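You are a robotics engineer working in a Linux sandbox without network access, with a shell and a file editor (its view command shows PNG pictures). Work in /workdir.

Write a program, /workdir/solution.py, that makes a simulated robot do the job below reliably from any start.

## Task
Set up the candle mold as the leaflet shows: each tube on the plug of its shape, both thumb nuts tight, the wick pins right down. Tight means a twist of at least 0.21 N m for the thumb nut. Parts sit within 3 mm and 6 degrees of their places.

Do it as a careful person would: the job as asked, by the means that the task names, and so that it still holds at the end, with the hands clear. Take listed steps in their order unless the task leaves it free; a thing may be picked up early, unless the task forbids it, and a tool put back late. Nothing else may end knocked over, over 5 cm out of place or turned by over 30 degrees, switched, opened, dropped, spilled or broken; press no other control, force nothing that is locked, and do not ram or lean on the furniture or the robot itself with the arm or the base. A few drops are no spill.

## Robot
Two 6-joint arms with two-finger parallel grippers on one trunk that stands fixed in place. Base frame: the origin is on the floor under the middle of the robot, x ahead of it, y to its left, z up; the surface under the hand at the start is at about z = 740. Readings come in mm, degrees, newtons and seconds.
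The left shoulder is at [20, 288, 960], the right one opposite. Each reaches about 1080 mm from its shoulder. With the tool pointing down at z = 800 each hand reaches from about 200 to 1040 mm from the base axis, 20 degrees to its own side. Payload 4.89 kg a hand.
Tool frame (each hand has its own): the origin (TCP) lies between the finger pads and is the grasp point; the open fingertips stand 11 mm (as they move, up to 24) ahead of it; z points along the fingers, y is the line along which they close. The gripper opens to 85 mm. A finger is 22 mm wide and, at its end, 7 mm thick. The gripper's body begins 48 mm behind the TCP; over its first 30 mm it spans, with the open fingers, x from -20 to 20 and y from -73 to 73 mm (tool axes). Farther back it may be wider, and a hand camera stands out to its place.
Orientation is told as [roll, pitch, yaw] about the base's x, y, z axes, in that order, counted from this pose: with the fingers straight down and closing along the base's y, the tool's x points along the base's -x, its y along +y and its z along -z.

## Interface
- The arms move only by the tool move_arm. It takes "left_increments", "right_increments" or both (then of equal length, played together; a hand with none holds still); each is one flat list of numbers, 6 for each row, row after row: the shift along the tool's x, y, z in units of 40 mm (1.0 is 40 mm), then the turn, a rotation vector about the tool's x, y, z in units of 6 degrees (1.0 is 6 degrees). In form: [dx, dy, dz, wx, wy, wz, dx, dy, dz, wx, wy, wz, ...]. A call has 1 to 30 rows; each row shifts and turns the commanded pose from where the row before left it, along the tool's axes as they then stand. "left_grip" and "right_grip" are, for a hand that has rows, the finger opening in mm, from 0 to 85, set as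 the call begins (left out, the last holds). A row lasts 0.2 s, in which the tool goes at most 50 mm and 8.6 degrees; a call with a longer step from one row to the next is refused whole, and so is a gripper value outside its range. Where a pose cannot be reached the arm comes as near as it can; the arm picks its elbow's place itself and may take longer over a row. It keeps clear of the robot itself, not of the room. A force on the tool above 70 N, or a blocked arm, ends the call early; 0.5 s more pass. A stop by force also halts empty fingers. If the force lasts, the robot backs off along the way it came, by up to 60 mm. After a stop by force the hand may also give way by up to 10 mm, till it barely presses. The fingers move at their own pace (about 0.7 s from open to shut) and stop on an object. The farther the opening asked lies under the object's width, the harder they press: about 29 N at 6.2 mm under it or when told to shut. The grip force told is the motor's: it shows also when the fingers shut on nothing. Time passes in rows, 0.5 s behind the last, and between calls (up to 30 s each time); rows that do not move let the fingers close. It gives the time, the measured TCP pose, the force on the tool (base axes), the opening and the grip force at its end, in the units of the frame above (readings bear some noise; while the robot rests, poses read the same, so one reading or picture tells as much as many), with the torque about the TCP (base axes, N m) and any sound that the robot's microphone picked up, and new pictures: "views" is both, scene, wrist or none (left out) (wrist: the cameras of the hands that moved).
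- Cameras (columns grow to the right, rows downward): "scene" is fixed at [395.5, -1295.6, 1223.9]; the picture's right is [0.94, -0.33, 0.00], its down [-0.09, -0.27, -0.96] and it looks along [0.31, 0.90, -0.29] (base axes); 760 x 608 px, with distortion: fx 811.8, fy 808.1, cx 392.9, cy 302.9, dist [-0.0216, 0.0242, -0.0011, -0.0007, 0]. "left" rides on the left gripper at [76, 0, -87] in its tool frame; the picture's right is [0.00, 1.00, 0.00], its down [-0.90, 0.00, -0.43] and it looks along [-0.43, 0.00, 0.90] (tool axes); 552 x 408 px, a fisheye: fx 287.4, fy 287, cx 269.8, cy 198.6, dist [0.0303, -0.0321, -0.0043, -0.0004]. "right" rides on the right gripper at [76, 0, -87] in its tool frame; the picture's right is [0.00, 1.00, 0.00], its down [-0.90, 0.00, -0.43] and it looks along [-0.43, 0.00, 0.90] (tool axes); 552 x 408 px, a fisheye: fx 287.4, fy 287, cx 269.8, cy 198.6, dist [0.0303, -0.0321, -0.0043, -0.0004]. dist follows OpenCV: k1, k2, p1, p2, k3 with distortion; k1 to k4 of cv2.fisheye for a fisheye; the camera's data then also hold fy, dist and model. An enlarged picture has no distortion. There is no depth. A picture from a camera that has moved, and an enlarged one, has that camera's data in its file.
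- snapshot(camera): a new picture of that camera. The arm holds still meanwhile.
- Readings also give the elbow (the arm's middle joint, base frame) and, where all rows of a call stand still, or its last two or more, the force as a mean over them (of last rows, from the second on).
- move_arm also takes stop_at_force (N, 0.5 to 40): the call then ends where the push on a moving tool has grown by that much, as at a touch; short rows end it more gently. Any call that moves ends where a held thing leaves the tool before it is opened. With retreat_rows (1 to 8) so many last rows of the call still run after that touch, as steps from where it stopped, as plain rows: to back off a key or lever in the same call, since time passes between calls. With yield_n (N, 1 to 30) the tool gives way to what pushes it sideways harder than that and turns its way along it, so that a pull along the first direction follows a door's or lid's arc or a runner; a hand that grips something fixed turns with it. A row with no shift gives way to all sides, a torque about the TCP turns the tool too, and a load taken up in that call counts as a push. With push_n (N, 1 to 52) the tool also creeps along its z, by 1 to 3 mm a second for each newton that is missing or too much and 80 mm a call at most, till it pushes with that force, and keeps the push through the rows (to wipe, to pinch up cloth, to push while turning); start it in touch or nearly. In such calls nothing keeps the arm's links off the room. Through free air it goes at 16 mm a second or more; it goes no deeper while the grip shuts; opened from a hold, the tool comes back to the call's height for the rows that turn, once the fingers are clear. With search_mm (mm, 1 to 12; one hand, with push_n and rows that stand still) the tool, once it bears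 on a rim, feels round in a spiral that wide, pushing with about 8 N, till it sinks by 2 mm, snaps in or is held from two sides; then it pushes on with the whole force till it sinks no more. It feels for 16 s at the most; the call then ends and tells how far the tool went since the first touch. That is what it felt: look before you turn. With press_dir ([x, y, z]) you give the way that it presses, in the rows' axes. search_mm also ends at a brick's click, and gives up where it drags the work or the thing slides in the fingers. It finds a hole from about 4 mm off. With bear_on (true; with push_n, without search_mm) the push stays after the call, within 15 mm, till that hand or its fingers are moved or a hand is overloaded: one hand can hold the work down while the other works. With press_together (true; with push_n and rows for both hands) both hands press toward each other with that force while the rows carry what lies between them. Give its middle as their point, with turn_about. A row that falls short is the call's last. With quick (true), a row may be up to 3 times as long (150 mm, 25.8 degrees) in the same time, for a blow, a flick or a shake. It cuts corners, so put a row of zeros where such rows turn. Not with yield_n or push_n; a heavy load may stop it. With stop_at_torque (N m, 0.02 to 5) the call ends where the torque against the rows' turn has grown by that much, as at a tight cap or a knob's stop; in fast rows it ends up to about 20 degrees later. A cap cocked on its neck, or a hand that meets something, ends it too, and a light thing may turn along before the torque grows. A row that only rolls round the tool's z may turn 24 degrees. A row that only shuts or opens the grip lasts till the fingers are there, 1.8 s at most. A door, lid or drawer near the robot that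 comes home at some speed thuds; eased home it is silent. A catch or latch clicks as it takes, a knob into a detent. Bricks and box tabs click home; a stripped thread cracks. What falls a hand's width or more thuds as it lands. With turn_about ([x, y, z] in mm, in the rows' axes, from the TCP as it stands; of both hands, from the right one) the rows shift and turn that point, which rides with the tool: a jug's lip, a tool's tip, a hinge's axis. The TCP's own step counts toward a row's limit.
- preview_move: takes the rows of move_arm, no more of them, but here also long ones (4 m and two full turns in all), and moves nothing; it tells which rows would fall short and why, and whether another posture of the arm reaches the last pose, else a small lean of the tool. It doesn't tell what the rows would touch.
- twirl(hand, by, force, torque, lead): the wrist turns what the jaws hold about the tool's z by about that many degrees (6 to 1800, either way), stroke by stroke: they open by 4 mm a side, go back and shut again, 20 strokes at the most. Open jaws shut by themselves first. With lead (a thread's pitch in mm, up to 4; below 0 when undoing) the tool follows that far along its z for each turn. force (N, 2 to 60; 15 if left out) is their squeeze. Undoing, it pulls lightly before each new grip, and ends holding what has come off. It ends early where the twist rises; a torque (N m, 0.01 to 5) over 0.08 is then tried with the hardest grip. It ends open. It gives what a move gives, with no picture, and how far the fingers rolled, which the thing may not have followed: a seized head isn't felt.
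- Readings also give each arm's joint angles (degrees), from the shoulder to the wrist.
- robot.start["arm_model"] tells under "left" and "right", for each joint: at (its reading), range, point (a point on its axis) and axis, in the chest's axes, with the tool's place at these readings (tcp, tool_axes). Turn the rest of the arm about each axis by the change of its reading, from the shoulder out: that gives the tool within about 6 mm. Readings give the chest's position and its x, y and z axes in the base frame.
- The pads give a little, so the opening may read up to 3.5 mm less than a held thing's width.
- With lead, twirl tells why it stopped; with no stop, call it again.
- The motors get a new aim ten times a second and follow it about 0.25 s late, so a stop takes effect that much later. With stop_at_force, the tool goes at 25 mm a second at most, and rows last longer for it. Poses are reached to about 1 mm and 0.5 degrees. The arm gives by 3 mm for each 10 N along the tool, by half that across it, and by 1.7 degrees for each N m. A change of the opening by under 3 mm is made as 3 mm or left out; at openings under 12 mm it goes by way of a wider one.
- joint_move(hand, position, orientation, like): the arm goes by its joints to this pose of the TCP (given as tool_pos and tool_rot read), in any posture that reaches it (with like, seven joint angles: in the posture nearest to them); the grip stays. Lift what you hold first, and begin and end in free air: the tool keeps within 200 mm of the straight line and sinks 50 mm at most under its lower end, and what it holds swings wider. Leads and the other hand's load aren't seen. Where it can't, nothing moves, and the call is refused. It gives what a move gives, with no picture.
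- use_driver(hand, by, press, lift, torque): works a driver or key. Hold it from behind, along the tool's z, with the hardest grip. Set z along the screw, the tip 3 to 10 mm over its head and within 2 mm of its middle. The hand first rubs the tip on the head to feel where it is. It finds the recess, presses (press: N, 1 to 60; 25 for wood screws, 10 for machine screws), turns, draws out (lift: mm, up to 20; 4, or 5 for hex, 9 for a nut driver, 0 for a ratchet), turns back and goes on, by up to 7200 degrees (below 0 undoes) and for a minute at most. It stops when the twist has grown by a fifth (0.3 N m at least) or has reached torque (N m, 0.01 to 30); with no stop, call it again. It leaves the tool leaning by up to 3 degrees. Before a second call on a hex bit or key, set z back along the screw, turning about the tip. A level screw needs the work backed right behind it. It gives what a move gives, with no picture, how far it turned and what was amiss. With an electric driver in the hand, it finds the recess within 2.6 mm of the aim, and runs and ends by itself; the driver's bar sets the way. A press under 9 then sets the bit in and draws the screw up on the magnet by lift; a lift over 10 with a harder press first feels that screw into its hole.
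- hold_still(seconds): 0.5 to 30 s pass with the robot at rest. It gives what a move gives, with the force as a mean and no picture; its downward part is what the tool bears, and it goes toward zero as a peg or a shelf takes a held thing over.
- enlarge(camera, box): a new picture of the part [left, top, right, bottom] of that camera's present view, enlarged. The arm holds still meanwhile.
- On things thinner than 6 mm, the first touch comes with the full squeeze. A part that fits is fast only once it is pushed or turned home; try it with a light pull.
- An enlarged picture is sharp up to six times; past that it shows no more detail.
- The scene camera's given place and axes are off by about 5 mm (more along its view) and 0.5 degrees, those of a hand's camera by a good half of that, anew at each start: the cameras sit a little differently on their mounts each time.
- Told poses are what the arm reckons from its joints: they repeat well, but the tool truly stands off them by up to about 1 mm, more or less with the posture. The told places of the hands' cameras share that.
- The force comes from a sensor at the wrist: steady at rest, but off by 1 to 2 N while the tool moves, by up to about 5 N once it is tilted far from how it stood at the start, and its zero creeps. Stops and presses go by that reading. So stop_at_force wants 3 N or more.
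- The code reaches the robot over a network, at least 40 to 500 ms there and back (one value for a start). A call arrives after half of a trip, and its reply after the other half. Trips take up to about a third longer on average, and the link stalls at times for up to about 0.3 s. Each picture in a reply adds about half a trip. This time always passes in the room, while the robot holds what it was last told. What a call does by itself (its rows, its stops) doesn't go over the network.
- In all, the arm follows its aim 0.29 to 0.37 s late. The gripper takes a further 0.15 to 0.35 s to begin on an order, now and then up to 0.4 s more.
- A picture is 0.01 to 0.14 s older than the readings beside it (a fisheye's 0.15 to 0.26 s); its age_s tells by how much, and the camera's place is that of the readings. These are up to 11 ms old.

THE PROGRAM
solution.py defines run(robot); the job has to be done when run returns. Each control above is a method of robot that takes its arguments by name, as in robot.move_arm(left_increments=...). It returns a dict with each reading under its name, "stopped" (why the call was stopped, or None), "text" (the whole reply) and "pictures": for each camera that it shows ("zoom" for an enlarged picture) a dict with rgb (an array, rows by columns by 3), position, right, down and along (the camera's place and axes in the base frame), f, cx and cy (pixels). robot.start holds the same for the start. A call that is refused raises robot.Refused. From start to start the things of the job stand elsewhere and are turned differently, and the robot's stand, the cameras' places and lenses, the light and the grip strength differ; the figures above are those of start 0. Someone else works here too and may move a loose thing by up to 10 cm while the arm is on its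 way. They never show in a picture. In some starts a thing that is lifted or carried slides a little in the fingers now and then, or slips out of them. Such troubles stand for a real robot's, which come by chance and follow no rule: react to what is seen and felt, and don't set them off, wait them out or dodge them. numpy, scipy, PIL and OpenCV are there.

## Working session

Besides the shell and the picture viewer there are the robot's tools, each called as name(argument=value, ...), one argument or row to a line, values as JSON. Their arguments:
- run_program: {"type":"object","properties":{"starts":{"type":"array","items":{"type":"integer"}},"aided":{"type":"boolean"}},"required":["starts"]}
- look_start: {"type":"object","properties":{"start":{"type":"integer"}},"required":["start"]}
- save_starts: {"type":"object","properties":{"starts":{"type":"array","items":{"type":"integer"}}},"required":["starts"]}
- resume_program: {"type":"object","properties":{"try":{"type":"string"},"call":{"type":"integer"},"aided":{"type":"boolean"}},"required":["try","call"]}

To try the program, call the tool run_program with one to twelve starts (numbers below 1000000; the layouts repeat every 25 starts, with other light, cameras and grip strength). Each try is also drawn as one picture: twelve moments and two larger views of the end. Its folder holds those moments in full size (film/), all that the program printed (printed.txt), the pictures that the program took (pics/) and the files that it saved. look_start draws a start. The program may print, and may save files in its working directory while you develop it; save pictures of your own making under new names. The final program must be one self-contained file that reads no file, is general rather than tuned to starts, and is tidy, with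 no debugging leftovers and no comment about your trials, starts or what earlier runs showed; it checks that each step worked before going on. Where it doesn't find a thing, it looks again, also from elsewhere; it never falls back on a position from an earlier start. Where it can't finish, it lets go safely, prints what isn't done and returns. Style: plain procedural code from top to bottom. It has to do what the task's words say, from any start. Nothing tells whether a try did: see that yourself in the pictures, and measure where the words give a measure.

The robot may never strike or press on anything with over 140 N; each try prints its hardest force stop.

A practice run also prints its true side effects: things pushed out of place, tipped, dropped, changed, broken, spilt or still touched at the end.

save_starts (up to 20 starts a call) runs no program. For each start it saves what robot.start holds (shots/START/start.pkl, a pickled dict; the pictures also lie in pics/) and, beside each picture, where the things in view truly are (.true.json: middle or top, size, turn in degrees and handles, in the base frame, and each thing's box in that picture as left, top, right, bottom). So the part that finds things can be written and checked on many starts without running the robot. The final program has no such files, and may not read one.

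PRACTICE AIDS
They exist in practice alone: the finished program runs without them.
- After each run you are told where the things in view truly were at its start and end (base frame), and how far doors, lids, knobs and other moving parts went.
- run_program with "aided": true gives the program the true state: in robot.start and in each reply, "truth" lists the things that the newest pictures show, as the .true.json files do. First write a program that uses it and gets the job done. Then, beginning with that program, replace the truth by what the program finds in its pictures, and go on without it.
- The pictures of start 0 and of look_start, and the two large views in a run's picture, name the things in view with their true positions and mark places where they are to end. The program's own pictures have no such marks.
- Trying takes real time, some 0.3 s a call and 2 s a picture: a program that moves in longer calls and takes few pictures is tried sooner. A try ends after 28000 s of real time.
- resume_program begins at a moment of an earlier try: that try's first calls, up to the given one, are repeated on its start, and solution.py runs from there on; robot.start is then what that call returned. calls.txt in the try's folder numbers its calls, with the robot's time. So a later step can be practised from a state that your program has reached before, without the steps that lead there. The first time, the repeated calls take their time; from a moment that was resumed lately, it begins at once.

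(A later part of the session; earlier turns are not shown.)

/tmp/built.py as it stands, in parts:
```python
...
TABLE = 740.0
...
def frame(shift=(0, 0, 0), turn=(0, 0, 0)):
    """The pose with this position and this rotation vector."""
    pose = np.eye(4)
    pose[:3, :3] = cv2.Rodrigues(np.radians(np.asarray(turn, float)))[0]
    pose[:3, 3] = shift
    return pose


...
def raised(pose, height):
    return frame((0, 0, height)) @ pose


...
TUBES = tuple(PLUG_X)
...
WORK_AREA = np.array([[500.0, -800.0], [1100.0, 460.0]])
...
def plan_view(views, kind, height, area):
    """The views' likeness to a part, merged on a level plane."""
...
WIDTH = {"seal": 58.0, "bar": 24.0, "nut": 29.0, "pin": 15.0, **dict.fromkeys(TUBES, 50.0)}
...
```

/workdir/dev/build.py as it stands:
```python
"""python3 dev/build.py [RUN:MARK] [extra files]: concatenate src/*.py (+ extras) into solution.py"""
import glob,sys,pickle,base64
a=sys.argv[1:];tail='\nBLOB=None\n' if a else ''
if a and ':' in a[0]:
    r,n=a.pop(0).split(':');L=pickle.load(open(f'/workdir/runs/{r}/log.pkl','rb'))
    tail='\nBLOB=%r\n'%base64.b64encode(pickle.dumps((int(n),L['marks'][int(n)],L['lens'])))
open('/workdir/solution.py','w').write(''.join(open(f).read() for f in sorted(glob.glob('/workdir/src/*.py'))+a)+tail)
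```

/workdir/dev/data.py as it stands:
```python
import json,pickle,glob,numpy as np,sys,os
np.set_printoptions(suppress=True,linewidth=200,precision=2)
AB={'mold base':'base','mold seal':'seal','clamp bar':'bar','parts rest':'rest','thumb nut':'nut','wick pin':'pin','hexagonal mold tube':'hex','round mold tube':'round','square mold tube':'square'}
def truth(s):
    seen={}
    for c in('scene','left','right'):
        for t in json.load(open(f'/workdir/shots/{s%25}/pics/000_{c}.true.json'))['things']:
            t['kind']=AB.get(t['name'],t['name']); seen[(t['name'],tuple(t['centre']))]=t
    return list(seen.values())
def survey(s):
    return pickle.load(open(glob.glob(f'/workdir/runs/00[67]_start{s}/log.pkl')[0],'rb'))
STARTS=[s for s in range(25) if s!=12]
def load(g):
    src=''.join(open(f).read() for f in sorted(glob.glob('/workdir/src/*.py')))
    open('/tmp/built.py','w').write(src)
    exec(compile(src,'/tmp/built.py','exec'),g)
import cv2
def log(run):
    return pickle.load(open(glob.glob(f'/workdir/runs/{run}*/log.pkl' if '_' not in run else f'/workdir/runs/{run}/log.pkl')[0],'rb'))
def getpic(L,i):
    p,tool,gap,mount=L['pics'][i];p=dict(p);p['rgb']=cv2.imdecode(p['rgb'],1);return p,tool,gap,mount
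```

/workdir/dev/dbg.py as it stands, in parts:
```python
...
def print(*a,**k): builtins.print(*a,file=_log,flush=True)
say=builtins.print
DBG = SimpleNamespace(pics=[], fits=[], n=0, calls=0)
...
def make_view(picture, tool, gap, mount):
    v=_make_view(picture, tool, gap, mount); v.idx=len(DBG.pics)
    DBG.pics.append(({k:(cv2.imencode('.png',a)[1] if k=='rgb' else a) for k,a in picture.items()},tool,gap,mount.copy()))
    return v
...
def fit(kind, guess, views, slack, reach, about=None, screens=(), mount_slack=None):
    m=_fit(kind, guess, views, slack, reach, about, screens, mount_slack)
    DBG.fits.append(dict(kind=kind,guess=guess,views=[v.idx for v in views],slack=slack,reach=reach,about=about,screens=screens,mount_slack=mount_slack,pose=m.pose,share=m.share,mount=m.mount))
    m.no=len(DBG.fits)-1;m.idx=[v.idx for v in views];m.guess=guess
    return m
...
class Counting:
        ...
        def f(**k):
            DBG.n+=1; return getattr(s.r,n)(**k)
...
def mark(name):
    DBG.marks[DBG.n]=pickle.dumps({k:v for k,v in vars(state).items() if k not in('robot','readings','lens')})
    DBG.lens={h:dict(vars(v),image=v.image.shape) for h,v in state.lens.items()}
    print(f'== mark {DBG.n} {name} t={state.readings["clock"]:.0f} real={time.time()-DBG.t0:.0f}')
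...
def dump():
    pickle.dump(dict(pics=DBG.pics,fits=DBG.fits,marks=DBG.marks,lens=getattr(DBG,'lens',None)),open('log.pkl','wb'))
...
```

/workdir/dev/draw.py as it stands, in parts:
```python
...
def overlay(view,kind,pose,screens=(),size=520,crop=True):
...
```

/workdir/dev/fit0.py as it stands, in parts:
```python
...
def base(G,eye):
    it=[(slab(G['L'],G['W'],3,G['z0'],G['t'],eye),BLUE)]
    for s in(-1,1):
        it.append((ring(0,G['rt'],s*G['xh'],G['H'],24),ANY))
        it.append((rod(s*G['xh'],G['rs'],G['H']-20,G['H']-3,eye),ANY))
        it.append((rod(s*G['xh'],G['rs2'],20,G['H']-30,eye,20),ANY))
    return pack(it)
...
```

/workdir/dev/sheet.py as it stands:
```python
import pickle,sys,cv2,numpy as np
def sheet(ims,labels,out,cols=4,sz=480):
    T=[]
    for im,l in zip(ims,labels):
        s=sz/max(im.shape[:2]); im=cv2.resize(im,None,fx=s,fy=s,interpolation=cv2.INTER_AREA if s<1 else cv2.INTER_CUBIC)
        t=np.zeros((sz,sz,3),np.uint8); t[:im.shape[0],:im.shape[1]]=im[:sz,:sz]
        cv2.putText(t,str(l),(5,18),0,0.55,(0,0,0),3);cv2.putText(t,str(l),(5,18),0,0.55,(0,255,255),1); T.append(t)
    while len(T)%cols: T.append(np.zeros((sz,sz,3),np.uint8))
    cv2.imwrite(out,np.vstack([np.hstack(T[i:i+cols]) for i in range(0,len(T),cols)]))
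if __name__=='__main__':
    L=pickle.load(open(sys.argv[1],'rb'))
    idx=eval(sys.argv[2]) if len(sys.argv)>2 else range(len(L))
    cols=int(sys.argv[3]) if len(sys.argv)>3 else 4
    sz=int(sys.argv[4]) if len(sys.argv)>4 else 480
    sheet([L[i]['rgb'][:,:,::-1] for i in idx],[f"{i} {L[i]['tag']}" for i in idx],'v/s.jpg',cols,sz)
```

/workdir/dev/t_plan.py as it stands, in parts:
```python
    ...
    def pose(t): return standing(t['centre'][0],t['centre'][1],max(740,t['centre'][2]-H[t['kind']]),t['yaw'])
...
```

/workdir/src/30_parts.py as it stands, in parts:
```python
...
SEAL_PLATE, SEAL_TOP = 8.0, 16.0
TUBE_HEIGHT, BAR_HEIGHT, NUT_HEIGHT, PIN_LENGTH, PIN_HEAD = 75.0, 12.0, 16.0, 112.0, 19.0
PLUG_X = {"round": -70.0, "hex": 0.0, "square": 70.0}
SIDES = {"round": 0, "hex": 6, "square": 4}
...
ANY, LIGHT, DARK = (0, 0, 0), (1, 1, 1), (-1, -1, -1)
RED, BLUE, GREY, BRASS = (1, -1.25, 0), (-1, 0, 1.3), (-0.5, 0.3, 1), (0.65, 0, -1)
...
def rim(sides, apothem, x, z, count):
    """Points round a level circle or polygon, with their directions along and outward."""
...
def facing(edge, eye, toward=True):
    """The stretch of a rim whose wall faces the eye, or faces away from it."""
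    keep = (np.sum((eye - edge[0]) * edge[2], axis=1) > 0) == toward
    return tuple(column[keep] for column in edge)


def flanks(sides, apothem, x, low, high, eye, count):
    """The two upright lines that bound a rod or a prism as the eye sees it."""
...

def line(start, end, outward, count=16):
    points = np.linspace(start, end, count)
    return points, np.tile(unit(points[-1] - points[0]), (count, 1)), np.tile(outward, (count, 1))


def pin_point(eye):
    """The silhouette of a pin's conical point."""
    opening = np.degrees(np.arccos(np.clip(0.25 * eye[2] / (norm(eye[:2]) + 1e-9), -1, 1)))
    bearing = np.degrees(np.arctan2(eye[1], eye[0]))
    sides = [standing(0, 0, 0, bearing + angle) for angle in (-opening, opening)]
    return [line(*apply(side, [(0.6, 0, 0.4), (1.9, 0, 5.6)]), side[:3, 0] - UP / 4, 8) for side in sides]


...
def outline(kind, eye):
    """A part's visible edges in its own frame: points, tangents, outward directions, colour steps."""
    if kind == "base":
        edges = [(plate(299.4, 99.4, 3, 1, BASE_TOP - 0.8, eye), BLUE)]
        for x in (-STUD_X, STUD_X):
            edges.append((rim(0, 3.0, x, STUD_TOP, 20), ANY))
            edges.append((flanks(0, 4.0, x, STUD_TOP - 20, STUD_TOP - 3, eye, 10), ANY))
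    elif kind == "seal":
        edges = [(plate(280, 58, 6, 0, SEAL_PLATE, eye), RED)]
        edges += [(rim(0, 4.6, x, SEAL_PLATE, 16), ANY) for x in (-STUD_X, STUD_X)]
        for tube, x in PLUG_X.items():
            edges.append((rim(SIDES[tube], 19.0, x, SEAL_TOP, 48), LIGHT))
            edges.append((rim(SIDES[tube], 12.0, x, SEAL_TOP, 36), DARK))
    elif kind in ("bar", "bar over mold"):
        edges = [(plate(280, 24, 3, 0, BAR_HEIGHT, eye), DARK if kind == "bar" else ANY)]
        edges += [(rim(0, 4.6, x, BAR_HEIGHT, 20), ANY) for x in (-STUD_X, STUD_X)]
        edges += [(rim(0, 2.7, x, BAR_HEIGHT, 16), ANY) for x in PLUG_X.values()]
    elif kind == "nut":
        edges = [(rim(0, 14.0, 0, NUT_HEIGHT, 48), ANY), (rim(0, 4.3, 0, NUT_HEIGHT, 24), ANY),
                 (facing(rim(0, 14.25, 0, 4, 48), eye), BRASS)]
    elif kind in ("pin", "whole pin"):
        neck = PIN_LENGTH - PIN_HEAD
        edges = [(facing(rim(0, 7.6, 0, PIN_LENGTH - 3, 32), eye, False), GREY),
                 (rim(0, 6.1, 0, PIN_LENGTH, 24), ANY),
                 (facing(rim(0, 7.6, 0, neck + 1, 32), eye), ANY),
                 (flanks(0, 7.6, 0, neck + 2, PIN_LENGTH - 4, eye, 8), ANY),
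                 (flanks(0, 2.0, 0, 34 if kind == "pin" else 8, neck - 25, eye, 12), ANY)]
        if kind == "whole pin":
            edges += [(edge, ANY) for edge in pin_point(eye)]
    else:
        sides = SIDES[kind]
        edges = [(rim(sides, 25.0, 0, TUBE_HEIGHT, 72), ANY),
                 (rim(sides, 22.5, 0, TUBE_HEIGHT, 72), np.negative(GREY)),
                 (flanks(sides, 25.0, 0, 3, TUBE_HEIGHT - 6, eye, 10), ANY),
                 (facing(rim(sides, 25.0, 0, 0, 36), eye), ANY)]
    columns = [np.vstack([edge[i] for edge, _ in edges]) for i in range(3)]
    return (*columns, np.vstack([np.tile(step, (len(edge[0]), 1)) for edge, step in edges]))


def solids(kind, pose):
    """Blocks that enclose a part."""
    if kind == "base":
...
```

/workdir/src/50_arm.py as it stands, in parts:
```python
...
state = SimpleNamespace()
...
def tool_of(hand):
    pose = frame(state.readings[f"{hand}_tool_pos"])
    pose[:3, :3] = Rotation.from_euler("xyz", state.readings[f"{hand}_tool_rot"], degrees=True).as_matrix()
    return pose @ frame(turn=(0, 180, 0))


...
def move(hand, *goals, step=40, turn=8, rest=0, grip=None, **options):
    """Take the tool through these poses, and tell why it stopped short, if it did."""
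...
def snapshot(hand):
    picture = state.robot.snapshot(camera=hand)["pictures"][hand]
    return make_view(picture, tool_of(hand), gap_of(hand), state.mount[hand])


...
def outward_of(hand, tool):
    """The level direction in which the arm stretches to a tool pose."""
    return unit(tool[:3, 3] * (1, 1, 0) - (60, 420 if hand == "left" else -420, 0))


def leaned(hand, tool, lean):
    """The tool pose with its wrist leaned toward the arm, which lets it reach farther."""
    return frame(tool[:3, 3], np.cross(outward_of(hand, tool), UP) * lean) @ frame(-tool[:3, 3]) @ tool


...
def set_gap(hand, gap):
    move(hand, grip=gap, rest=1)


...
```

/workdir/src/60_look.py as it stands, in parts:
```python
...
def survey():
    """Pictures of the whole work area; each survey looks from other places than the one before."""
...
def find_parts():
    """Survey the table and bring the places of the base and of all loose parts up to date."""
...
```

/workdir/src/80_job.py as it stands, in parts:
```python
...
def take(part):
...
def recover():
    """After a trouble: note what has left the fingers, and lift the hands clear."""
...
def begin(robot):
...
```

View /workdir/v/s.jpg

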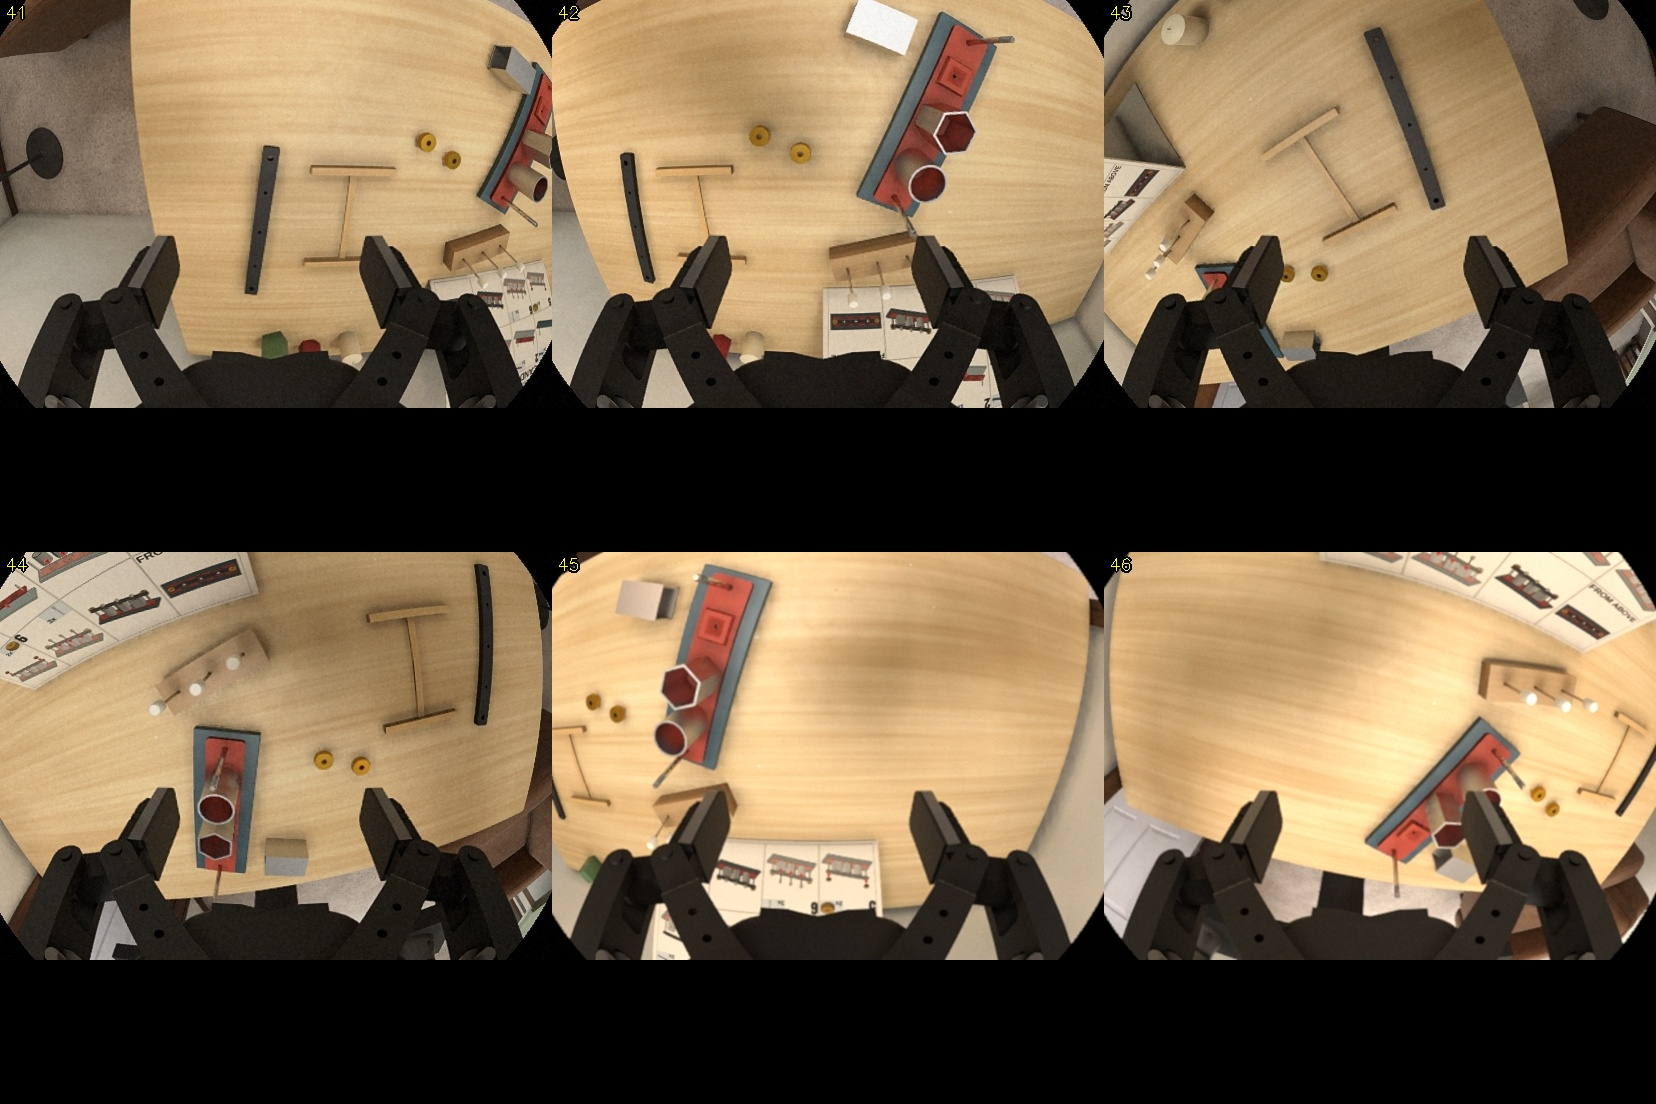

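```bash
cd /workdir && cat > dev/e4.py <<'E'
@guarded
def run(robot):
    begin(robot);find_parts()
    rng=np.random.default_rng(int(state.base.pose[0,3]*10))
    for part in [p for p in state.parts if p.kind in ('pin','nut')+TUBES]:
        try:
            take(part)
        except Trouble:
            recover()
            if part.where!='hand': continue
        hand=part.hand;t=tool_of(hand)
        low=(t@part.in_hand)[2,3]-TABLE
        h=rng.uniform(50,150)
        if part.kind in TUBES:
            g=leaned(hand,t,35);g=frame(outward_of(hand,t)*-50)@g
            move(hand,g,raised(g,60-low),step=20)
        else: move(hand,raised(t,h-low),step=20)
        state.held[hand]=None;part.where='lost'
        set_gap(hand,WIDTH[part.kind]+10)
    out=[]
    for i in range(2):
        n=len(DBG.pics);survey();out.append(list(range(n,len(DBG.pics))))
    T={}
    r=state.robot.snapshot(camera='scene');T['scene']=r.get('truth')
    T['left']=state.robot.snapshot(camera='left').get('truth')
    pickle.dump(dict(surveys=out,truth=T,state={k:v for k,v in vars(state).items() if k not in('robot','readings','lens')}),open('drop.pkl','wb'))
    mark('dropped');say('mark',DBG.n)
E
python3 dev/build.py dev/dbg.py dev/e4.py
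```

```text
(no output)
```

run_program(
  starts=[0,1,2,3,5,7],
  aided=true,
)

```text
start 0: the program ran to its end; ended at 346 s after 150 calls; force stops 0; side effects: none; picture: runs/026_start0/film.png
truly, at the start (base frame, mm): mold base middle [763.0, -26.0, 805.0], turned -79.0 degrees; mold seal middle [802.0, -381.0, 762.0], turned -4.0 degrees; round mold tube middle [939.0, 239.0, 777.0], turned -18.0 degrees; hexagonal mold tube middle [778.0, 198.0, 777.0], turned -79.0 degrees; square mold tube middle [944.0, 67.0, 777.0], turned 3.0 degrees; clamp bar middle [826.0, -479.0, 760.0], turned 174.0 degrees; wick pin middle [903.0, -157.0, 802.0], turned -67.0 degrees; wick pin middle [921.0, -206.0, 802.0], turned -67.0 degrees; wick pin middle [942.0, -250.0, 802.0], turned -67.0 degrees; thumb nut middle [705.0, -246.0, 748.0], turned -55.0 degrees; thumb nut middle [802.0, -221.0, 748.0], turned -92.0 degrees; parts rest middle [800.0, -413.0, 747.0], turned -4.0 degrees
truly, at the end (base frame, mm): mold base middle [763.0, -26.0, 805.0], turned -79.0 degrees; mold seal middle [802.0, -381.0, 762.0], turned -4.0 degrees; round mold tube middle [940.0, 240.0, 777.0], turned -32.0 degrees; hexagonal mold tube middle [840.0, 178.0, 765.0], turned -79.0 degrees; square mold tube middle [940.0, -10.0, 765.0], turned -6.0 degrees; clamp bar middle [826.0, -479.0, 760.0], turned 174.0 degrees; wick pin middle [830.0, -154.0, 759.0], turned -106.0 degrees; wick pin middle [872.0, -202.0, 766.0], turned -133.0 degrees; wick pin middle [940.0, -252.0, 802.0], turned -108.0 degrees; thumb nut middle [704.0, -246.0, 748.0], turned -73.0 degrees; thumb nut middle [798.0, -252.0, 748.0], turned 85.0 degrees; mold leaflet middle [1104.0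, 113.0, 873.0], turned -89.0 degrees; pin block middle [923.0, -205.0, 758.0], turned -67.0 degrees
mark 150

start 1: the program ran to its end; ended at 339 s after 146 calls; force stops 0; side effects: none; picture: runs/026_start1/film.png
truly, at the start (base frame, mm): mold base middle [732.0, -109.0, 805.0], turned 97.0 degrees; mold seal middle [845.0, -440.0, 762.0], turned 0.0 degrees; round mold tube middle [864.0, 181.0, 777.0], turned 73.0 degrees; hexagonal mold tube middle [937.0, -41.0, 777.0], turned -82.0 degrees; square mold tube middle [919.0, 92.0, 777.0], turned 29.0 degrees; clamp bar middle [833.0, -611.0, 754.0], turned -138.0 degrees; wick pin middle [881.0, -179.0, 802.0], turned -89.0 degrees; wick pin middle [880.0, -230.0, 802.0], turned -89.0 degrees; wick pin middle [883.0, -279.0, 802.0], turned -89.0 degrees; thumb nut middle [649.0, -362.0, 748.0], turned -99.0 degrees; thumb nut middle [778.0, -368.0, 748.0], turned -79.0 degrees
truly, at the end (base frame, mm): mold base middle [732.0, -109.0, 805.0], turned 97.0 degrees; mold seal middle [845.0, -440.0, 762.0], turned 0.0 degrees; round mold tube middle [866.0, 190.0, 777.0], turned 66.0 degrees; hexagonal mold tube middle [946.0, 33.0, 777.0], turned -82.0 degrees; square mold tube middle [951.0, 134.0, 765.0], turned -148.0 degrees; clamp bar middle [833.0, -611.0, 754.0], turned -138.0 degrees; wick pin middle [882.0, -181.0, 802.0], turned -79.0 degrees; wick pin middle [815.0, -217.0, 771.0], turned -99.0 degrees; wick pin middle [882.0, -282.0, 802.0], turned -87.0 degrees; thumb nut middle [649.0, -361.0, 748.0], turned -91.0 degrees; thumb nut middle [777.0, -368.0, 748.0], turned -85.0 degrees; mold leaflet middle [1093.0, 71.0, 873.0], turned -94.0 degrees; pin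 block middle [882.0, -230.0, 758.0], turned -89.0 degrees
t137 the hex is not where it was seen | t192 the held thing left the tool; the comman | mark 146

start 2: the program ran to its end; ended at 320 s after 150 calls; force stops 0; side effects: none; picture: runs/026_start2/film.png
truly, at the start (base frame, mm): mold base middle [674.0, -65.0, 805.0], turned -21.0 degrees; mold seal middle [927.0, -423.0, 762.0], turned 170.0 degrees; round mold tube middle [739.0, 192.0, 777.0], turned -56.0 degrees; hexagonal mold tube middle [839.0, 92.0, 777.0], turned 128.0 degrees; square mold tube middle [929.0, 89.0, 777.0], turned -104.0 degrees; clamp bar middle [858.0, -564.0, 746.0], turned -8.0 degrees; wick pin middle [893.0, -77.0, 802.0], turned -76.0 degrees; wick pin middle [903.0, -128.0, 802.0], turned -76.0 degrees; wick pin middle [916.0, -174.0, 802.0], turned -76.0 degrees; thumb nut middle [703.0, -306.0, 748.0], turned -91.0 degrees; thumb nut middle [729.0, -249.0, 748.0], turned -122.0 degrees; parts rest middle [839.0, -420.0, 747.0], turned 0.0 degrees
truly, at the end (base frame, mm): mold base middle [674.0, -65.0, 805.0], turned -21.0 degrees; mold seal middle [927.0, -423.0, 762.0], turned 170.0 degrees; round mold tube middle [799.0, 187.0, 765.0], turned -100.0 degrees; hexagonal mold tube middle [879.0, 41.0, 765.0], turned 53.0 degrees; square mold tube middle [878.0, 124.0, 765.0], turned -112.0 degrees; clamp bar middle [858.0, -564.0, 746.0], turned -8.0 degrees; wick pin middle [892.0, -77.0, 802.0], turned -78.0 degrees; wick pin middle [694.0, -216.0, 745.0], turned -170.0 degrees; wick pin middle [747.0, -195.0, 747.0], turned -112.0 degrees; thumb nut middle [702.0, -306.0, 748.0], turned -81.0 degrees; thumb nut middle [795.0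, -303.0, 748.0], turned -137.0 degrees; mold leaflet middle [1084.0, -5.0, 873.0], turned -90.0 degrees; pin block middle [904.0, -127.0, 758.0], turned -76.0 degrees
mark 150

start 3: the program ran to its end; ended at 349 s after 150 calls; force stops 0; side effects: none; picture: runs/026_start3/film.png
truly, at the start (base frame, mm): mold base middle [679.0, -136.0, 805.0], turned 158.0 degrees; mold seal middle [843.0, -413.0, 762.0], turned -2.0 degrees; round mold tube middle [881.0, 120.0, 777.0], turned -159.0 degrees; hexagonal mold tube middle [696.0, 53.0, 777.0], turned -146.0 degrees; square mold tube middle [927.0, -50.0, 777.0], turned 136.0 degrees; clamp bar middle [869.0, -620.0, 746.0], turned 180.0 degrees; wick pin middle [923.0, -191.0, 802.0], turned -101.0 degrees; wick pin middle [911.0, -241.0, 802.0], turned -101.0 degrees; wick pin middle [903.0, -290.0, 802.0], turned -101.0 degrees; thumb nut middle [628.0, -280.0, 748.0], turned -107.0 degrees; thumb nut middle [744.0, -306.0, 748.0], turned -62.0 degrees; parts rest middle [842.0, -445.0, 747.0], turned -2.0 degrees
truly, at the end (base frame, mm): mold base middle [679.0, -136.0, 805.0], turned 158.0 degrees; mold seal middle [843.0, -413.0, 762.0], turned -2.0 degrees; round mold tube middle [815.0, 147.0, 765.0], turned -113.0 degrees; hexagonal mold tube middle [750.0, 23.0, 765.0], turned -140.0 degrees; square mold tube middle [918.0, -38.0, 777.0], turned 132.0 degrees; clamp bar middle [869.0, -620.0, 746.0], turned 180.0 degrees; wick pin middle [923.0, -191.0, 802.0], turned -139.0 degrees; wick pin middle [862.0, -227.0, 766.0], turned -72.0 degrees; wick pin middle [900.0, -290.0, 802.0], turned -131.0 degrees; thumb nut middle [629.0, -278.0, 748.0], turned -112.0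 degrees; thumb nut middle [744.0, -306.0, 748.0], turned -52.0 degrees; mold leaflet middle [1088.0, -39.0, 873.0], turned -90.0 degrees; pin block middle [912.0, -242.0, 758.0], turned -101.0 degrees
mark 150

start 5: the program ran to its end; ended at 378 s after 147 calls; force stops 0; side effects: none; picture: runs/026_start5/film.png
truly, at the start (base frame, mm): mold base middle [654.0, -173.0, 805.0], turned -177.0 degrees; mold seal middle [820.0, -462.0, 762.0], turned -4.0 degrees; round mold tube middle [767.0, 177.0, 777.0], turned 130.0 degrees; hexagonal mold tube middle [720.0, 22.0, 777.0], turned -93.0 degrees; square mold tube middle [822.0, -52.0, 777.0], turned -114.0 degrees; clamp bar middle [815.0, -539.0, 760.0], turned -4.0 degrees; wick pin middle [891.0, -136.0, 802.0], turned -79.0 degrees; wick pin middle [898.0, -187.0, 802.0], turned -79.0 degrees; wick pin middle [909.0, -234.0, 802.0], turned -79.0 degrees; thumb nut middle [684.0, -390.0, 748.0], turned -175.0 degrees; thumb nut middle [716.0, -332.0, 748.0], turned -80.0 degrees; parts rest middle [818.0, -494.0, 747.0], turned -4.0 degrees
truly, at the end (base frame, mm): 
t233 the fingers did not close on the nut | mark 147

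start 7: the program ran to its end; ended at 331 s after 150 calls; force stops 0; side effects: none; picture: runs/026_start7/film.png
truly, at the start (base frame, mm): mold base middle [766.0, -48.0, 805.0], turned -103.0 degrees; mold seal middle [906.0, -397.0, 762.0], turned 6.0 degrees; round mold tube middle [900.0, 217.0, 777.0], turned 104.0 degrees; hexagonal mold tube middle [803.0, 156.0, 777.0], turned 87.0 degrees; square mold tube middle [952.0, 77.0, 777.0], turned 122.0 degrees; clamp bar middle [878.0, -597.0, 746.0], turned 131.0 degrees; wick pin middle [905.0, -206.0, 802.0], turned -74.0 degrees; wick pin middle [916.0, -256.0, 802.0], turned -74.0 degrees; wick pin middle [931.0, -302.0, 802.0], turned -74.0 degrees; thumb nut middle [666.0, -278.0, 748.0], turned -67.0 degrees; thumb nut middle [783.0, -316.0, 748.0], turned 96.0 degrees
truly, at the end (base frame, mm): mold base middle [766.0, -48.0, 805.0], turned -103.0 degrees; mold seal middle [906.0, -397.0, 762.0], turned 6.0 degrees; round mold tube middle [869.0, 216.0, 765.0], turned 120.0 degrees; hexagonal mold tube middle [856.0, 112.0, 765.0], turned 77.0 degrees; square mold tube middle [981.0, 107.0, 765.0], turned 89.0 degrees; clamp bar middle [878.0, -597.0, 746.0], turned 131.0 degrees; wick pin middle [824.0, -201.0, 754.0], turned -95.0 degrees; wick pin middle [872.0, -270.0, 768.0], turned -83.0 degrees; wick pin middle [882.0, -310.0, 767.0], turned -95.0 degrees; thumb nut middle [666.0, -278.0, 748.0], turned -56.0 degrees; thumb nut middle [783.0, -316.0, 748.0], turned 86.0 degrees; mold leaflet middle [1114.0, -4.0, 873.0], turned -93.0 degrees
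mark 150
```

```bash
cd /workdir && python3 - <<'E'
import sys;sys.path.insert(0,'dev')
from data import *
from sheet import sheet
load(globals())
ims=[];lab=[]
for s in (0,1,2,3,5,7):
    L=log(f'026_start{s}');D=pickle.load(open(f'runs/026_start{s}/drop.pkl','rb'))
    i=D['surveys'][0][3];ims.append(getpic(L,i)[0]['rgb'][:,:,::-1]);lab.append(f's{s} p{i}')
    if s==0: print(D['truth']['scene'])
im=np.vstack([np.hstack(ims[:3]),np.hstack(ims[3:])]);cv2.imwrite('v/s.jpg',im)
E
```

```text
[{'name': 'mold base', 'centre': [763.0, -26.0, 805.0], 'size': [300.0, 100.0, 131.0], 'yaw': -79.0, 'tilt': 0, 'foot_top_z': [740.0, 871.0]}, {'name': 'mold seal', 'centre': [802.0, -381.0, 762.0], 'size': [280.0, 58.0, 16.0], 'yaw': -4.0, 'tilt': 0, 'foot_top_z': [754.0, 770.0]}, {'name': 'round mold tube', 'centre': [940.0, 240.0, 777.0], 'size': [49.0, 49.0, 75.0], 'yaw': -32.0, 'tilt': 0, 'foot_top_z': [740.0, 815.0]}, {'name': 'hexagonal mold tube', 'centre': [840.0, 178.0, 765.0], 'size': [58.0, 50.0, 75.0], 'yaw': -79.0, 'tilt': 90, 'foot_top_z': [727.0, 803.0]}, {'name': 'square mold tube', 'centre': [940.0, -10.0, 765.0], 'size': [50.0, 50.0, 75.0], 'yaw': -6.0, 'tilt': 90, 'foot_top_z': [740.0, 790.0]}, {'name': 'clamp bar', 'centre': [826.0, -479.0, 760.0], 'size': [280.0, 24.0, 12.0], 'yaw': 174.0, 'tilt': 0, 'foot_top_z': [754.0, 766.0]}, {'name': 'wick pin', 'centre': [830.0, -154.0, 759.0], 'size': [15.0, 15.0, 112.0], 'yaw': -106.0, 'tilt': 84, 'foot_top_z': [742.0, 776.0]}, {'name': 'wick pin', 'centre': [872.0, -202.0, 766.0], 'size': [15.0, 15.0, 112.0], 'yaw': -133.0, 'tilt': 111, 'foot_top_z': [736.0, 796.0]}, {'name': 'wick pin', 'centre': [940.0, -252.0, 802.0], 'size': [15.0, 15.0, 112.0], 'yaw': -108.0, 'tilt': 3, 'foot_top_z': [745.0, 858.0]}, {'name': 'thumb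 nut', 'centre': [704.0, -246.0, 748.0], 'size': [29.0, 29.0, 16.0], 'yaw': -73.0, 'tilt': 0, 'foot_top_z': [740.0, 756.0]}, {'name': 'thumb nut', 'centre': [798.0, -252.0, 748.0], 'size': [29.0, 29.0, 16.0], 'yaw': 85.0, 'tilt': 180, 'foot_top_z': [740.0, 756.0]}, {'name': 'mold leaflet', 'centre': [1104.0, 113.0, 873.0], 'size': [420.0, 193.0, 265.0], 'yaw': -89.0, 'tilt': 0, 'foot_top_z': [740.0, 1005.0]}, {'name': 'pin block', 'centre': [923.0, -205.0, 758.0], 'size': [150.0, 50.0, 36.0], 'yaw': -67.0, 'tilt': 0, 'foot_top_z': [740.0, 776.0]}]
```

View /workdir/v/s.jpg

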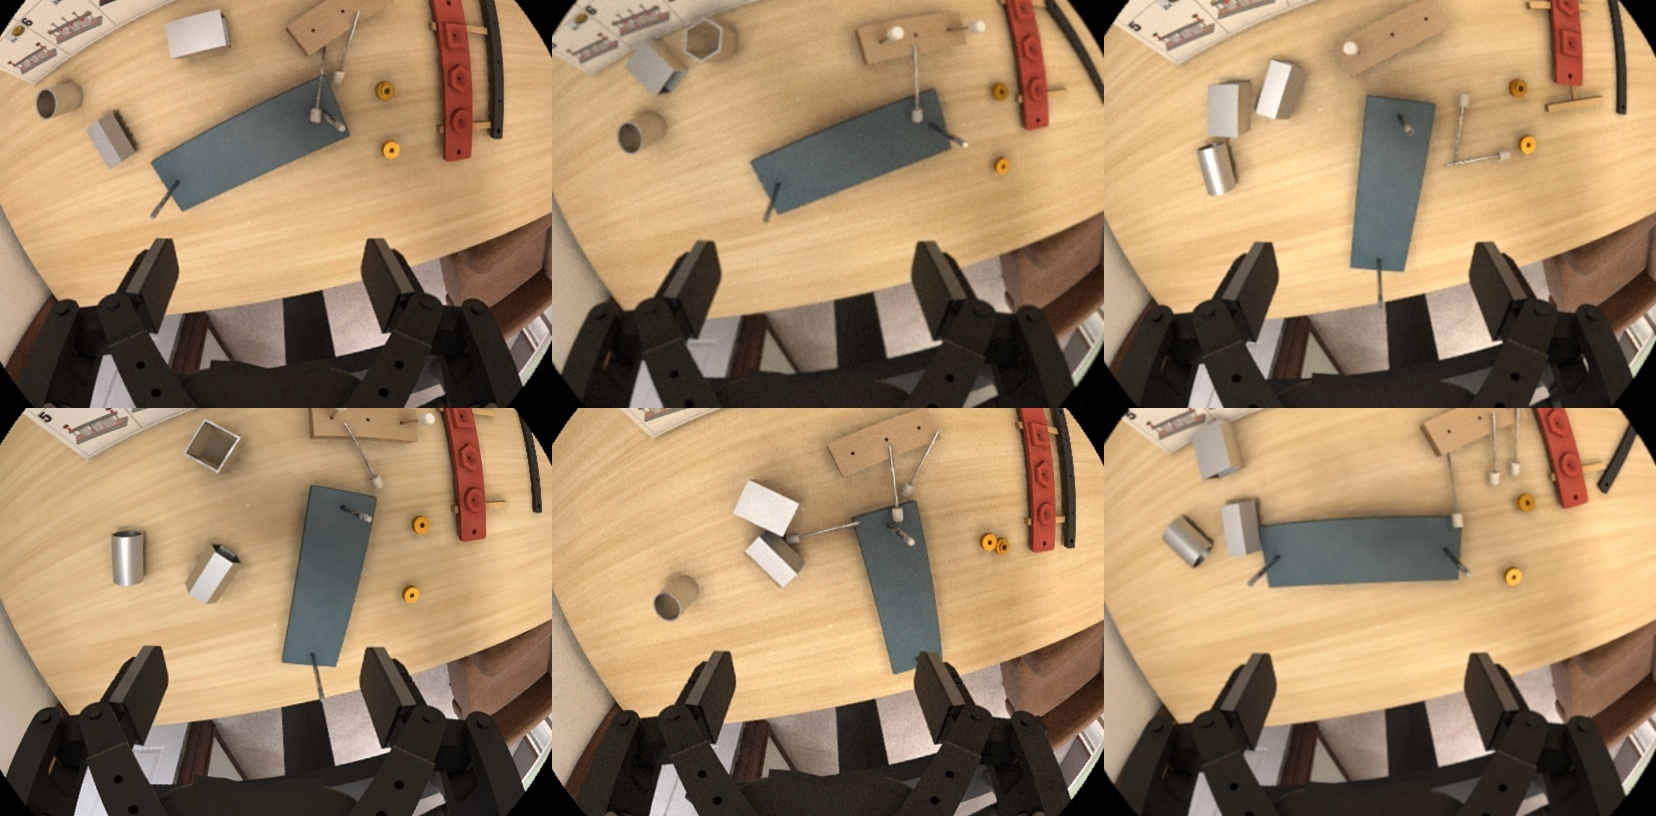

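```bash
cd /workdir && cat > dev/drop.py <<'E'
import sys,time;sys.path.insert(0,'/workdir/dev')
from data import *
from sheet import sheet
from draw import *
DROPS=(0,1,2,3,5,7)
def dropped(s,k=0):
    L=log(f'026_start{s}');D=pickle.load(open(f'/workdir/runs/026_start{s}/drop.pkl','rb'))
    views=[make_view(*getpic(L,i)) for i in D['surveys'][k]]
    vars(state).update(D['state'])
    T=[dict(t,kind=AB.get(t['name'],t['name'])) for t in (D['truth']['scene'] or [])]
    return views,T
E
python3 - <<'E'
import sys;sys.path.insert(0,'dev')
from drop import *
ims=[]
for s in (0,2,5,7):
    V,T=dropped(s)
    for h in (12,45):
        ims.append((plan_view(V,'pin',TABLE+h,WORK_AREA)*255).astype(np.uint8)[150:550].T[::-1,::-1])
cv2.imwrite('v/s.jpg',np.vstack([np.hstack(ims[0::2]),np.hstack(ims[1::2])]))
E
```

```text
(no output)
```

View /workdir/v/s.jpg

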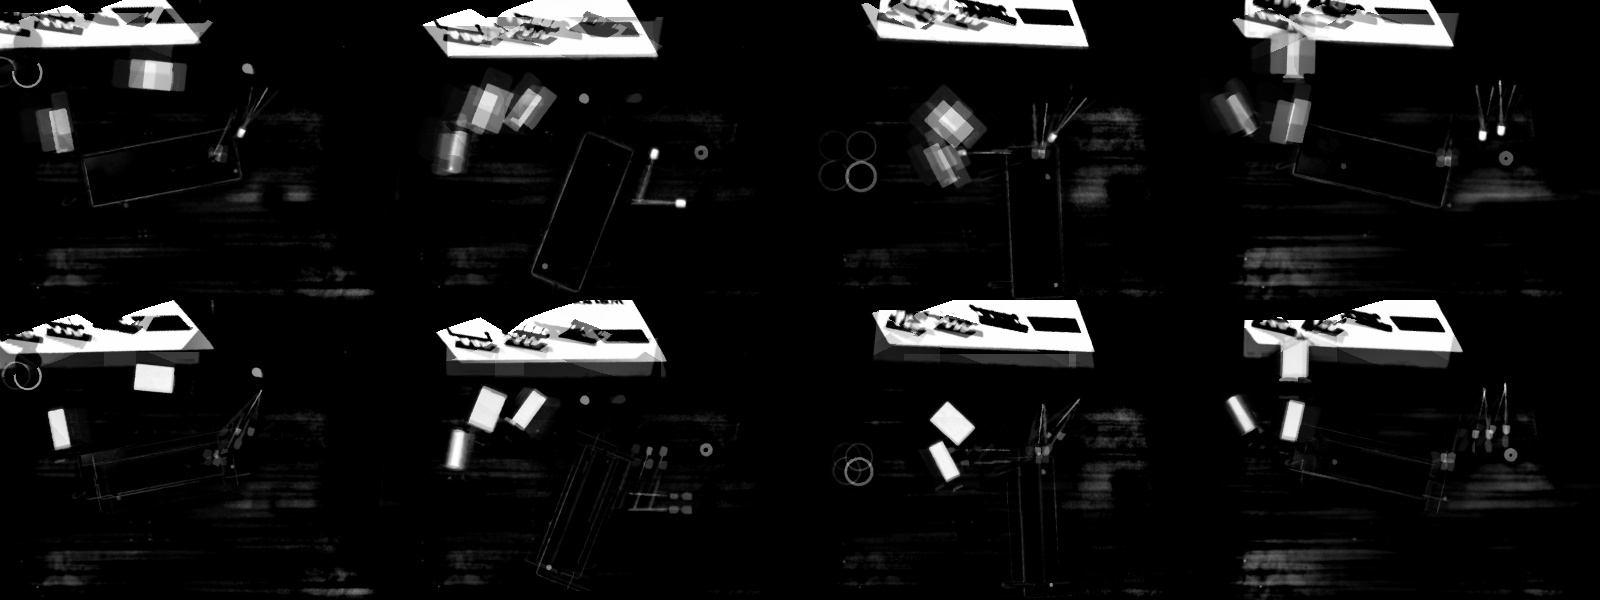

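```bash
cd /workdir && grep -n "nut pics" runs/022_start42/printed.txt | awk 'NR%2==1' | head -12 | cut -c1-150; python3 - <<'E'
import sys;sys.path.insert(0,'dev')
from data import *
from sheet import sheet
L=log('022_start42')
F=[f for f in L['fits'] if f['kind']=='nut' and L['pics'][f['views'][0]][0].get('model')!='fisheye']
idx=list(dict.fromkeys(f['views'][0] for f in F))[:9];print(idx)
sheet([getpic(L,i)[0]['rgb'][:,:,::-1] for i in idx],[str(i) for i in idx],'v/s.jpg',5,320)
E
```

```text
105:    fit#163 nut pics[41] share 0.76 n 70 [ 820.96 -295.42  740.19    0.02    0.      0.  ] d [-0.26 -0.25  0.72 -0.01  0.01 -0.  ]
113:    fit#189 nut pics[48] share 0.74 n 69 [ 742.09 -306.37  740.11   -0.04   -0.02    0.  ] d [-1.61  0.3   0.46  0.    0.01  0.  ]
116:    fit#191 nut pics[49] share 0.74 n 45 [ 742.35 -306.24  888.54   -0.27   -0.08    0.  ] d [ 0.2  -0.17 -0.26 -0.33 -0.39  0.  ]
121:    fit#195 nut pics[51] share 0.83 n 46 [631.23  12.17 879.68   0.23   0.08  56.2 ] d [-0.09 -0.35  0.23  0.26 -0.05 -0.  ]
128:    fit#197 nut pics[52] share 0.87 n 81 [630.98  11.8  858.87   0.07   0.01  56.39] d [ 0.01  0.11  0.54  0.03 -0.01 -0.  ]
132:    fit#199 nut pics[53] share 0.42 n 39 [ 834.42 -348.98  738.98   -0.02   -0.01    0.  ] d [-2.95 -0.15 -0.61  0.01  0.01  0.  ]
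135:    fit#201 nut pics[54] share 0.61 n 33 [ 835.   -348.41  887.51   -0.45   -0.91   -0.4 ] d [ 0.05 -0.15 -0.99 -0.35 -0.81  0.  ]
140:    fit#205 nut pics[56] share 0.64 n 34 [ 743.72 -213.14  876.46   -0.61    0.68   12.  ] d [ 0.9  -0.62 -2.05 -0.47  0.79  0.  ]
146:    fit#207 nut pics[57] share 0.59 n 55 [ 742.55 -211.98  847.6    -0.08    0.08   11.59] d [  0.01   0.02 -10.61  -0.06   0.04  -0.  ]
150:    fit#209 nut pics[58] share 0.57 n 43 [ 742.5  -212.23  847.18   -0.07    0.08   11.59] d [-0.1  -0.24 -0.43  0.01  0.    0.  ]
153:    fit#211 nut pics[59] share 0.61 n 39 [ 742.43 -211.88  896.26   -0.1     0.     11.8 ] d [-0.15  0.14 -0.34 -0.32  0.05  0.  ]
158:    fit#215 nut pics[61] share 0.58 n 36 [ 742.49 -212.08  879.24    0.39    0.18   86.6 ] d [-0.23 -0.13 -0.09  0.02  0.09  0.  ]
[41, 48, 49, 51, 52, 53, 54, 56, 57]
```

View /workdir/v/s.jpg

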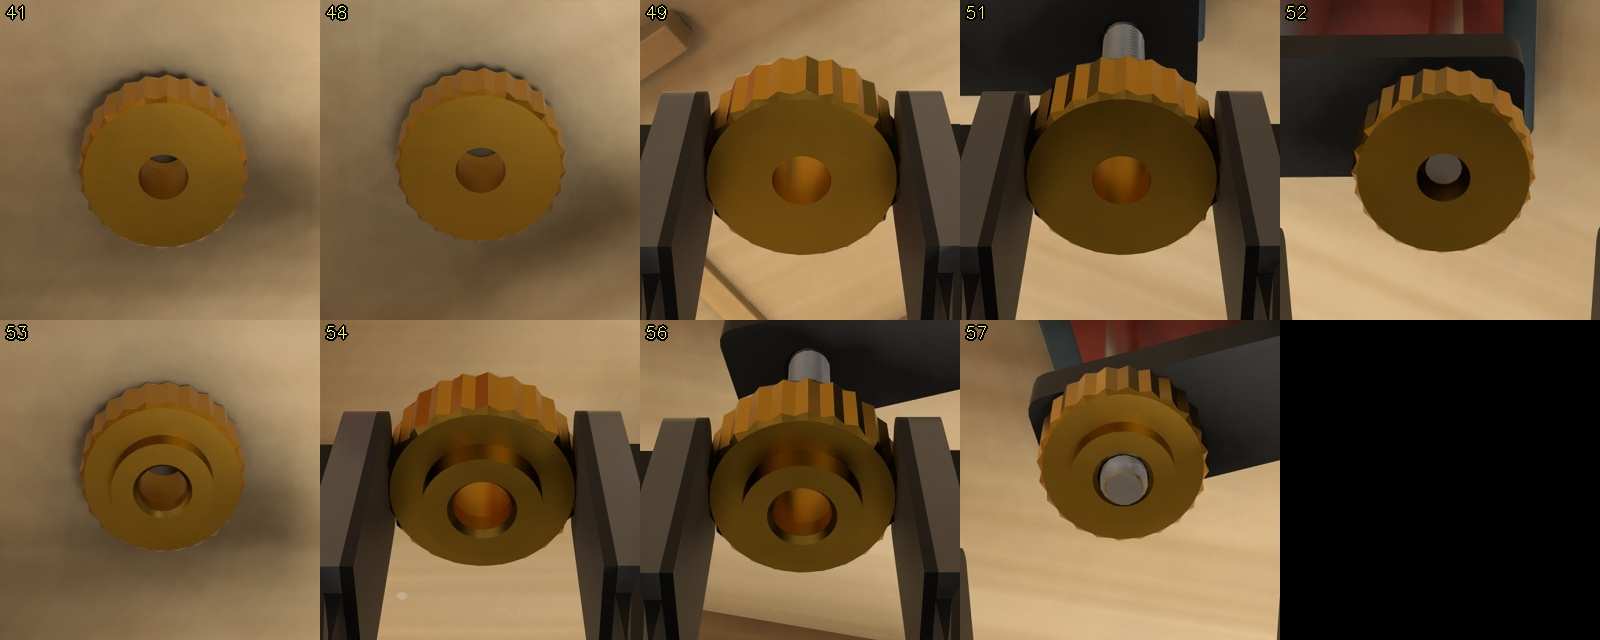

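```bash
cd /workdir && cp -r src /tmp/src_before_fallen && python3 - <<'E'
import re
p='src/30_parts.py';s=open(p).read()
s=s.replace('''def line(start, end, outward, count=16):''','''def cylinder(sides, apothem, low, high, eye, count):
    """The silhouette of a rod or a prism, and the whole rim of an end that faces the eye."""
    bottom, top = (rim(sides, apothem, 0, z, count) for z in (low, high))
    return [bottom if eye[2] < low else facing(bottom, eye), top if eye[2] > high else facing(top, eye),
            flanks(sides, apothem, 0, 0.9 * low + 0.1 * high, 0.1 * low + 0.9 * high, eye, count // 4)]


def line(start, end, outward, count=16):''')
s=s.replace('''    """A part's visible edges in its own frame: points, tangents, outward directions, colour steps."""
    if kind == "base":''','''    """A part's visible edges in its own frame: points, tangents, outward directions, colour steps."""
    clear_top = eye[2] - 0.25 * norm(eye[:2])
    neck = PIN_LENGTH - PIN_HEAD
    if kind == "base":''')
s=s.replace('''    elif kind == "nut":
        edges = [(rim(0, 14.0, 0, NUT_HEIGHT, 48), ANY), (rim(0, 4.3, 0, NUT_HEIGHT, 24), ANY),
                 (facing(rim(0, 14.25, 0, 4, 48), eye), BRASS)]
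    elif kind in ("pin", "whole pin"):
        neck = PIN_LENGTH - PIN_HEAD
        edges = [''','''    elif kind == "nut" and clear_top > NUT_HEIGHT:
        edges = [(rim(0, 14.0, 0, NUT_HEIGHT, 48), ANY), (rim(0, 4.3, 0, NUT_HEIGHT, 24), ANY),
                 (facing(rim(0, 14.25, 0, NUT_COLLAR, 48), eye), BRASS)]
    elif kind == "nut":
        edges = [(edge, ANY) for edge in cylinder(0, 14.1, NUT_COLLAR, NUT_HEIGHT, eye, 36)]
        edges += [(facing(rim(0, 9.0, 0, 0, 32), eye), ANY)] * bool(eye[2] < NUT_HEIGHT)
        edges += [(rim(0, 5.0, 0, 0, 24), ANY)] * bool(eye[2] < -norm(eye[:2]) / 4)
    elif kind in ("pin", "whole pin") and clear_top > PIN_LENGTH:
        edges = [''')
s=s.replace('''            edges += [(edge, ANY) for edge in pin_point(eye)]
    else:
        sides = SIDES[kind]
        edges = [(rim(sides, 25.0, 0, TUBE_HEIGHT, 72), ANY),
                 (rim(sides, 22.5, 0, TUBE_HEIGHT, 72), np.negative(GREY)),
                 (flanks(sides, 25.0, 0, 3, TUBE_HEIGHT - 6, eye, 10), ANY),
                 (facing(rim(sides, 25.0, 0, 0, 36), eye), ANY)]
''','''            edges += [(edge, ANY) for edge in pin_point(eye)]
    elif kind in ("pin", "whole pin"):
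        edges = [(edge, ANY) for edge in (*cylinder(0, 7.5, neck, PIN_LENGTH - 0.5, eye, 24), *pin_point(eye),
                                          flanks(0, 2.0, 0, 8, neck - 10, eye, 16))]
    elif clear_top > TUBE_HEIGHT:
        sides = SIDES[kind]
        edges = [(rim(sides, 25.0, 0, TUBE_HEIGHT, 72), ANY),
                 (rim(sides, 22.5, 0, TUBE_HEIGHT, 72), np.negative(GREY)),
                 (flanks(sides, 25.0, 0, 3, TUBE_HEIGHT - 6, eye, 10), ANY),
                 (facing(rim(sides, 25.0, 0, 0, 36), eye), ANY)]
    else:
        edges = [(edge, ANY) for edge in cylinder(SIDES[kind], 25.0, 0, TUBE_HEIGHT, eye, 60)]
''')
s=s.replace('''TUBE_HEIGHT, BAR_HEIGHT, NUT_HEIGHT, PIN_LENGTH, PIN_HEAD = 75.0, 12.0, 16.0, 112.0, 19.0''','''TUBE_HEIGHT, BAR_HEIGHT, REST_HEIGHT = 75.0, 12.0, 14.0
NUT_HEIGHT, NUT_COLLAR = 16.0, 4.0
PIN_LENGTH, PIN_HEAD = 112.0, 19.0''')
open(p,'w').write(s)
E
cat > dev/t_flip.py <<'E'
import sys;sys.path.insert(0,'dev')
from drop import *
ims=[];lab=[]
for run in sorted(glob.glob('runs/022_*')):
    L=log(run[5:]);seen=set();out=[]
    for f in L['fits']:
        i=f['views'][0]
        if f['kind']!='nut' or L['pics'][i][0].get('model')=='fisheye' or i in seen or f['guess'][2,3]>745: continue
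        seen.add(i);v=make_view(*getpic(L,i));r=[]
        for g in (f['guess'],f['guess']@frame((0,0,16),(180,0,0))):
            m=max((fit('nut',g,[v],np.multiply((6,6,1.5,.3,.3,.01),k),8*k) for k in (1,.5)),key=lambda m:m.share);r.append(round(m.share,2))
            if '42' in run and i>47: ims.append(overlay(v,'nut',m.pose));lab.append(r[-1])
        out.append(r)
    print(run,*[f'{a:.2f}/{b:.2f}' for a,b in out])
sheet(ims[:4],lab,'v/s.jpg',4,400)
E
python3 dev/t_flip.py
```

```text
runs/022_start26 0.71/0.24 0.72/0.22
runs/022_start27
runs/022_start29 0.64/0.19 0.75/0.32
runs/022_start33 0.72/0.21 0.68/0.21
runs/022_start34
runs/022_start35 0.75/0.21 0.66/0.22
runs/022_start37 0.68/0.19 0.69/0.17
runs/022_start40 0.73/0.20 0.87/0.38
runs/022_start42 0.76/0.21 0.74/0.23 0.44/0.58
runs/022_start45 0.74/0.21 0.71/0.23
runs/022_start47 0.76/0.19 0.77/0.22
runs/022_start48 0.76/0.23 0.73/0.20
```

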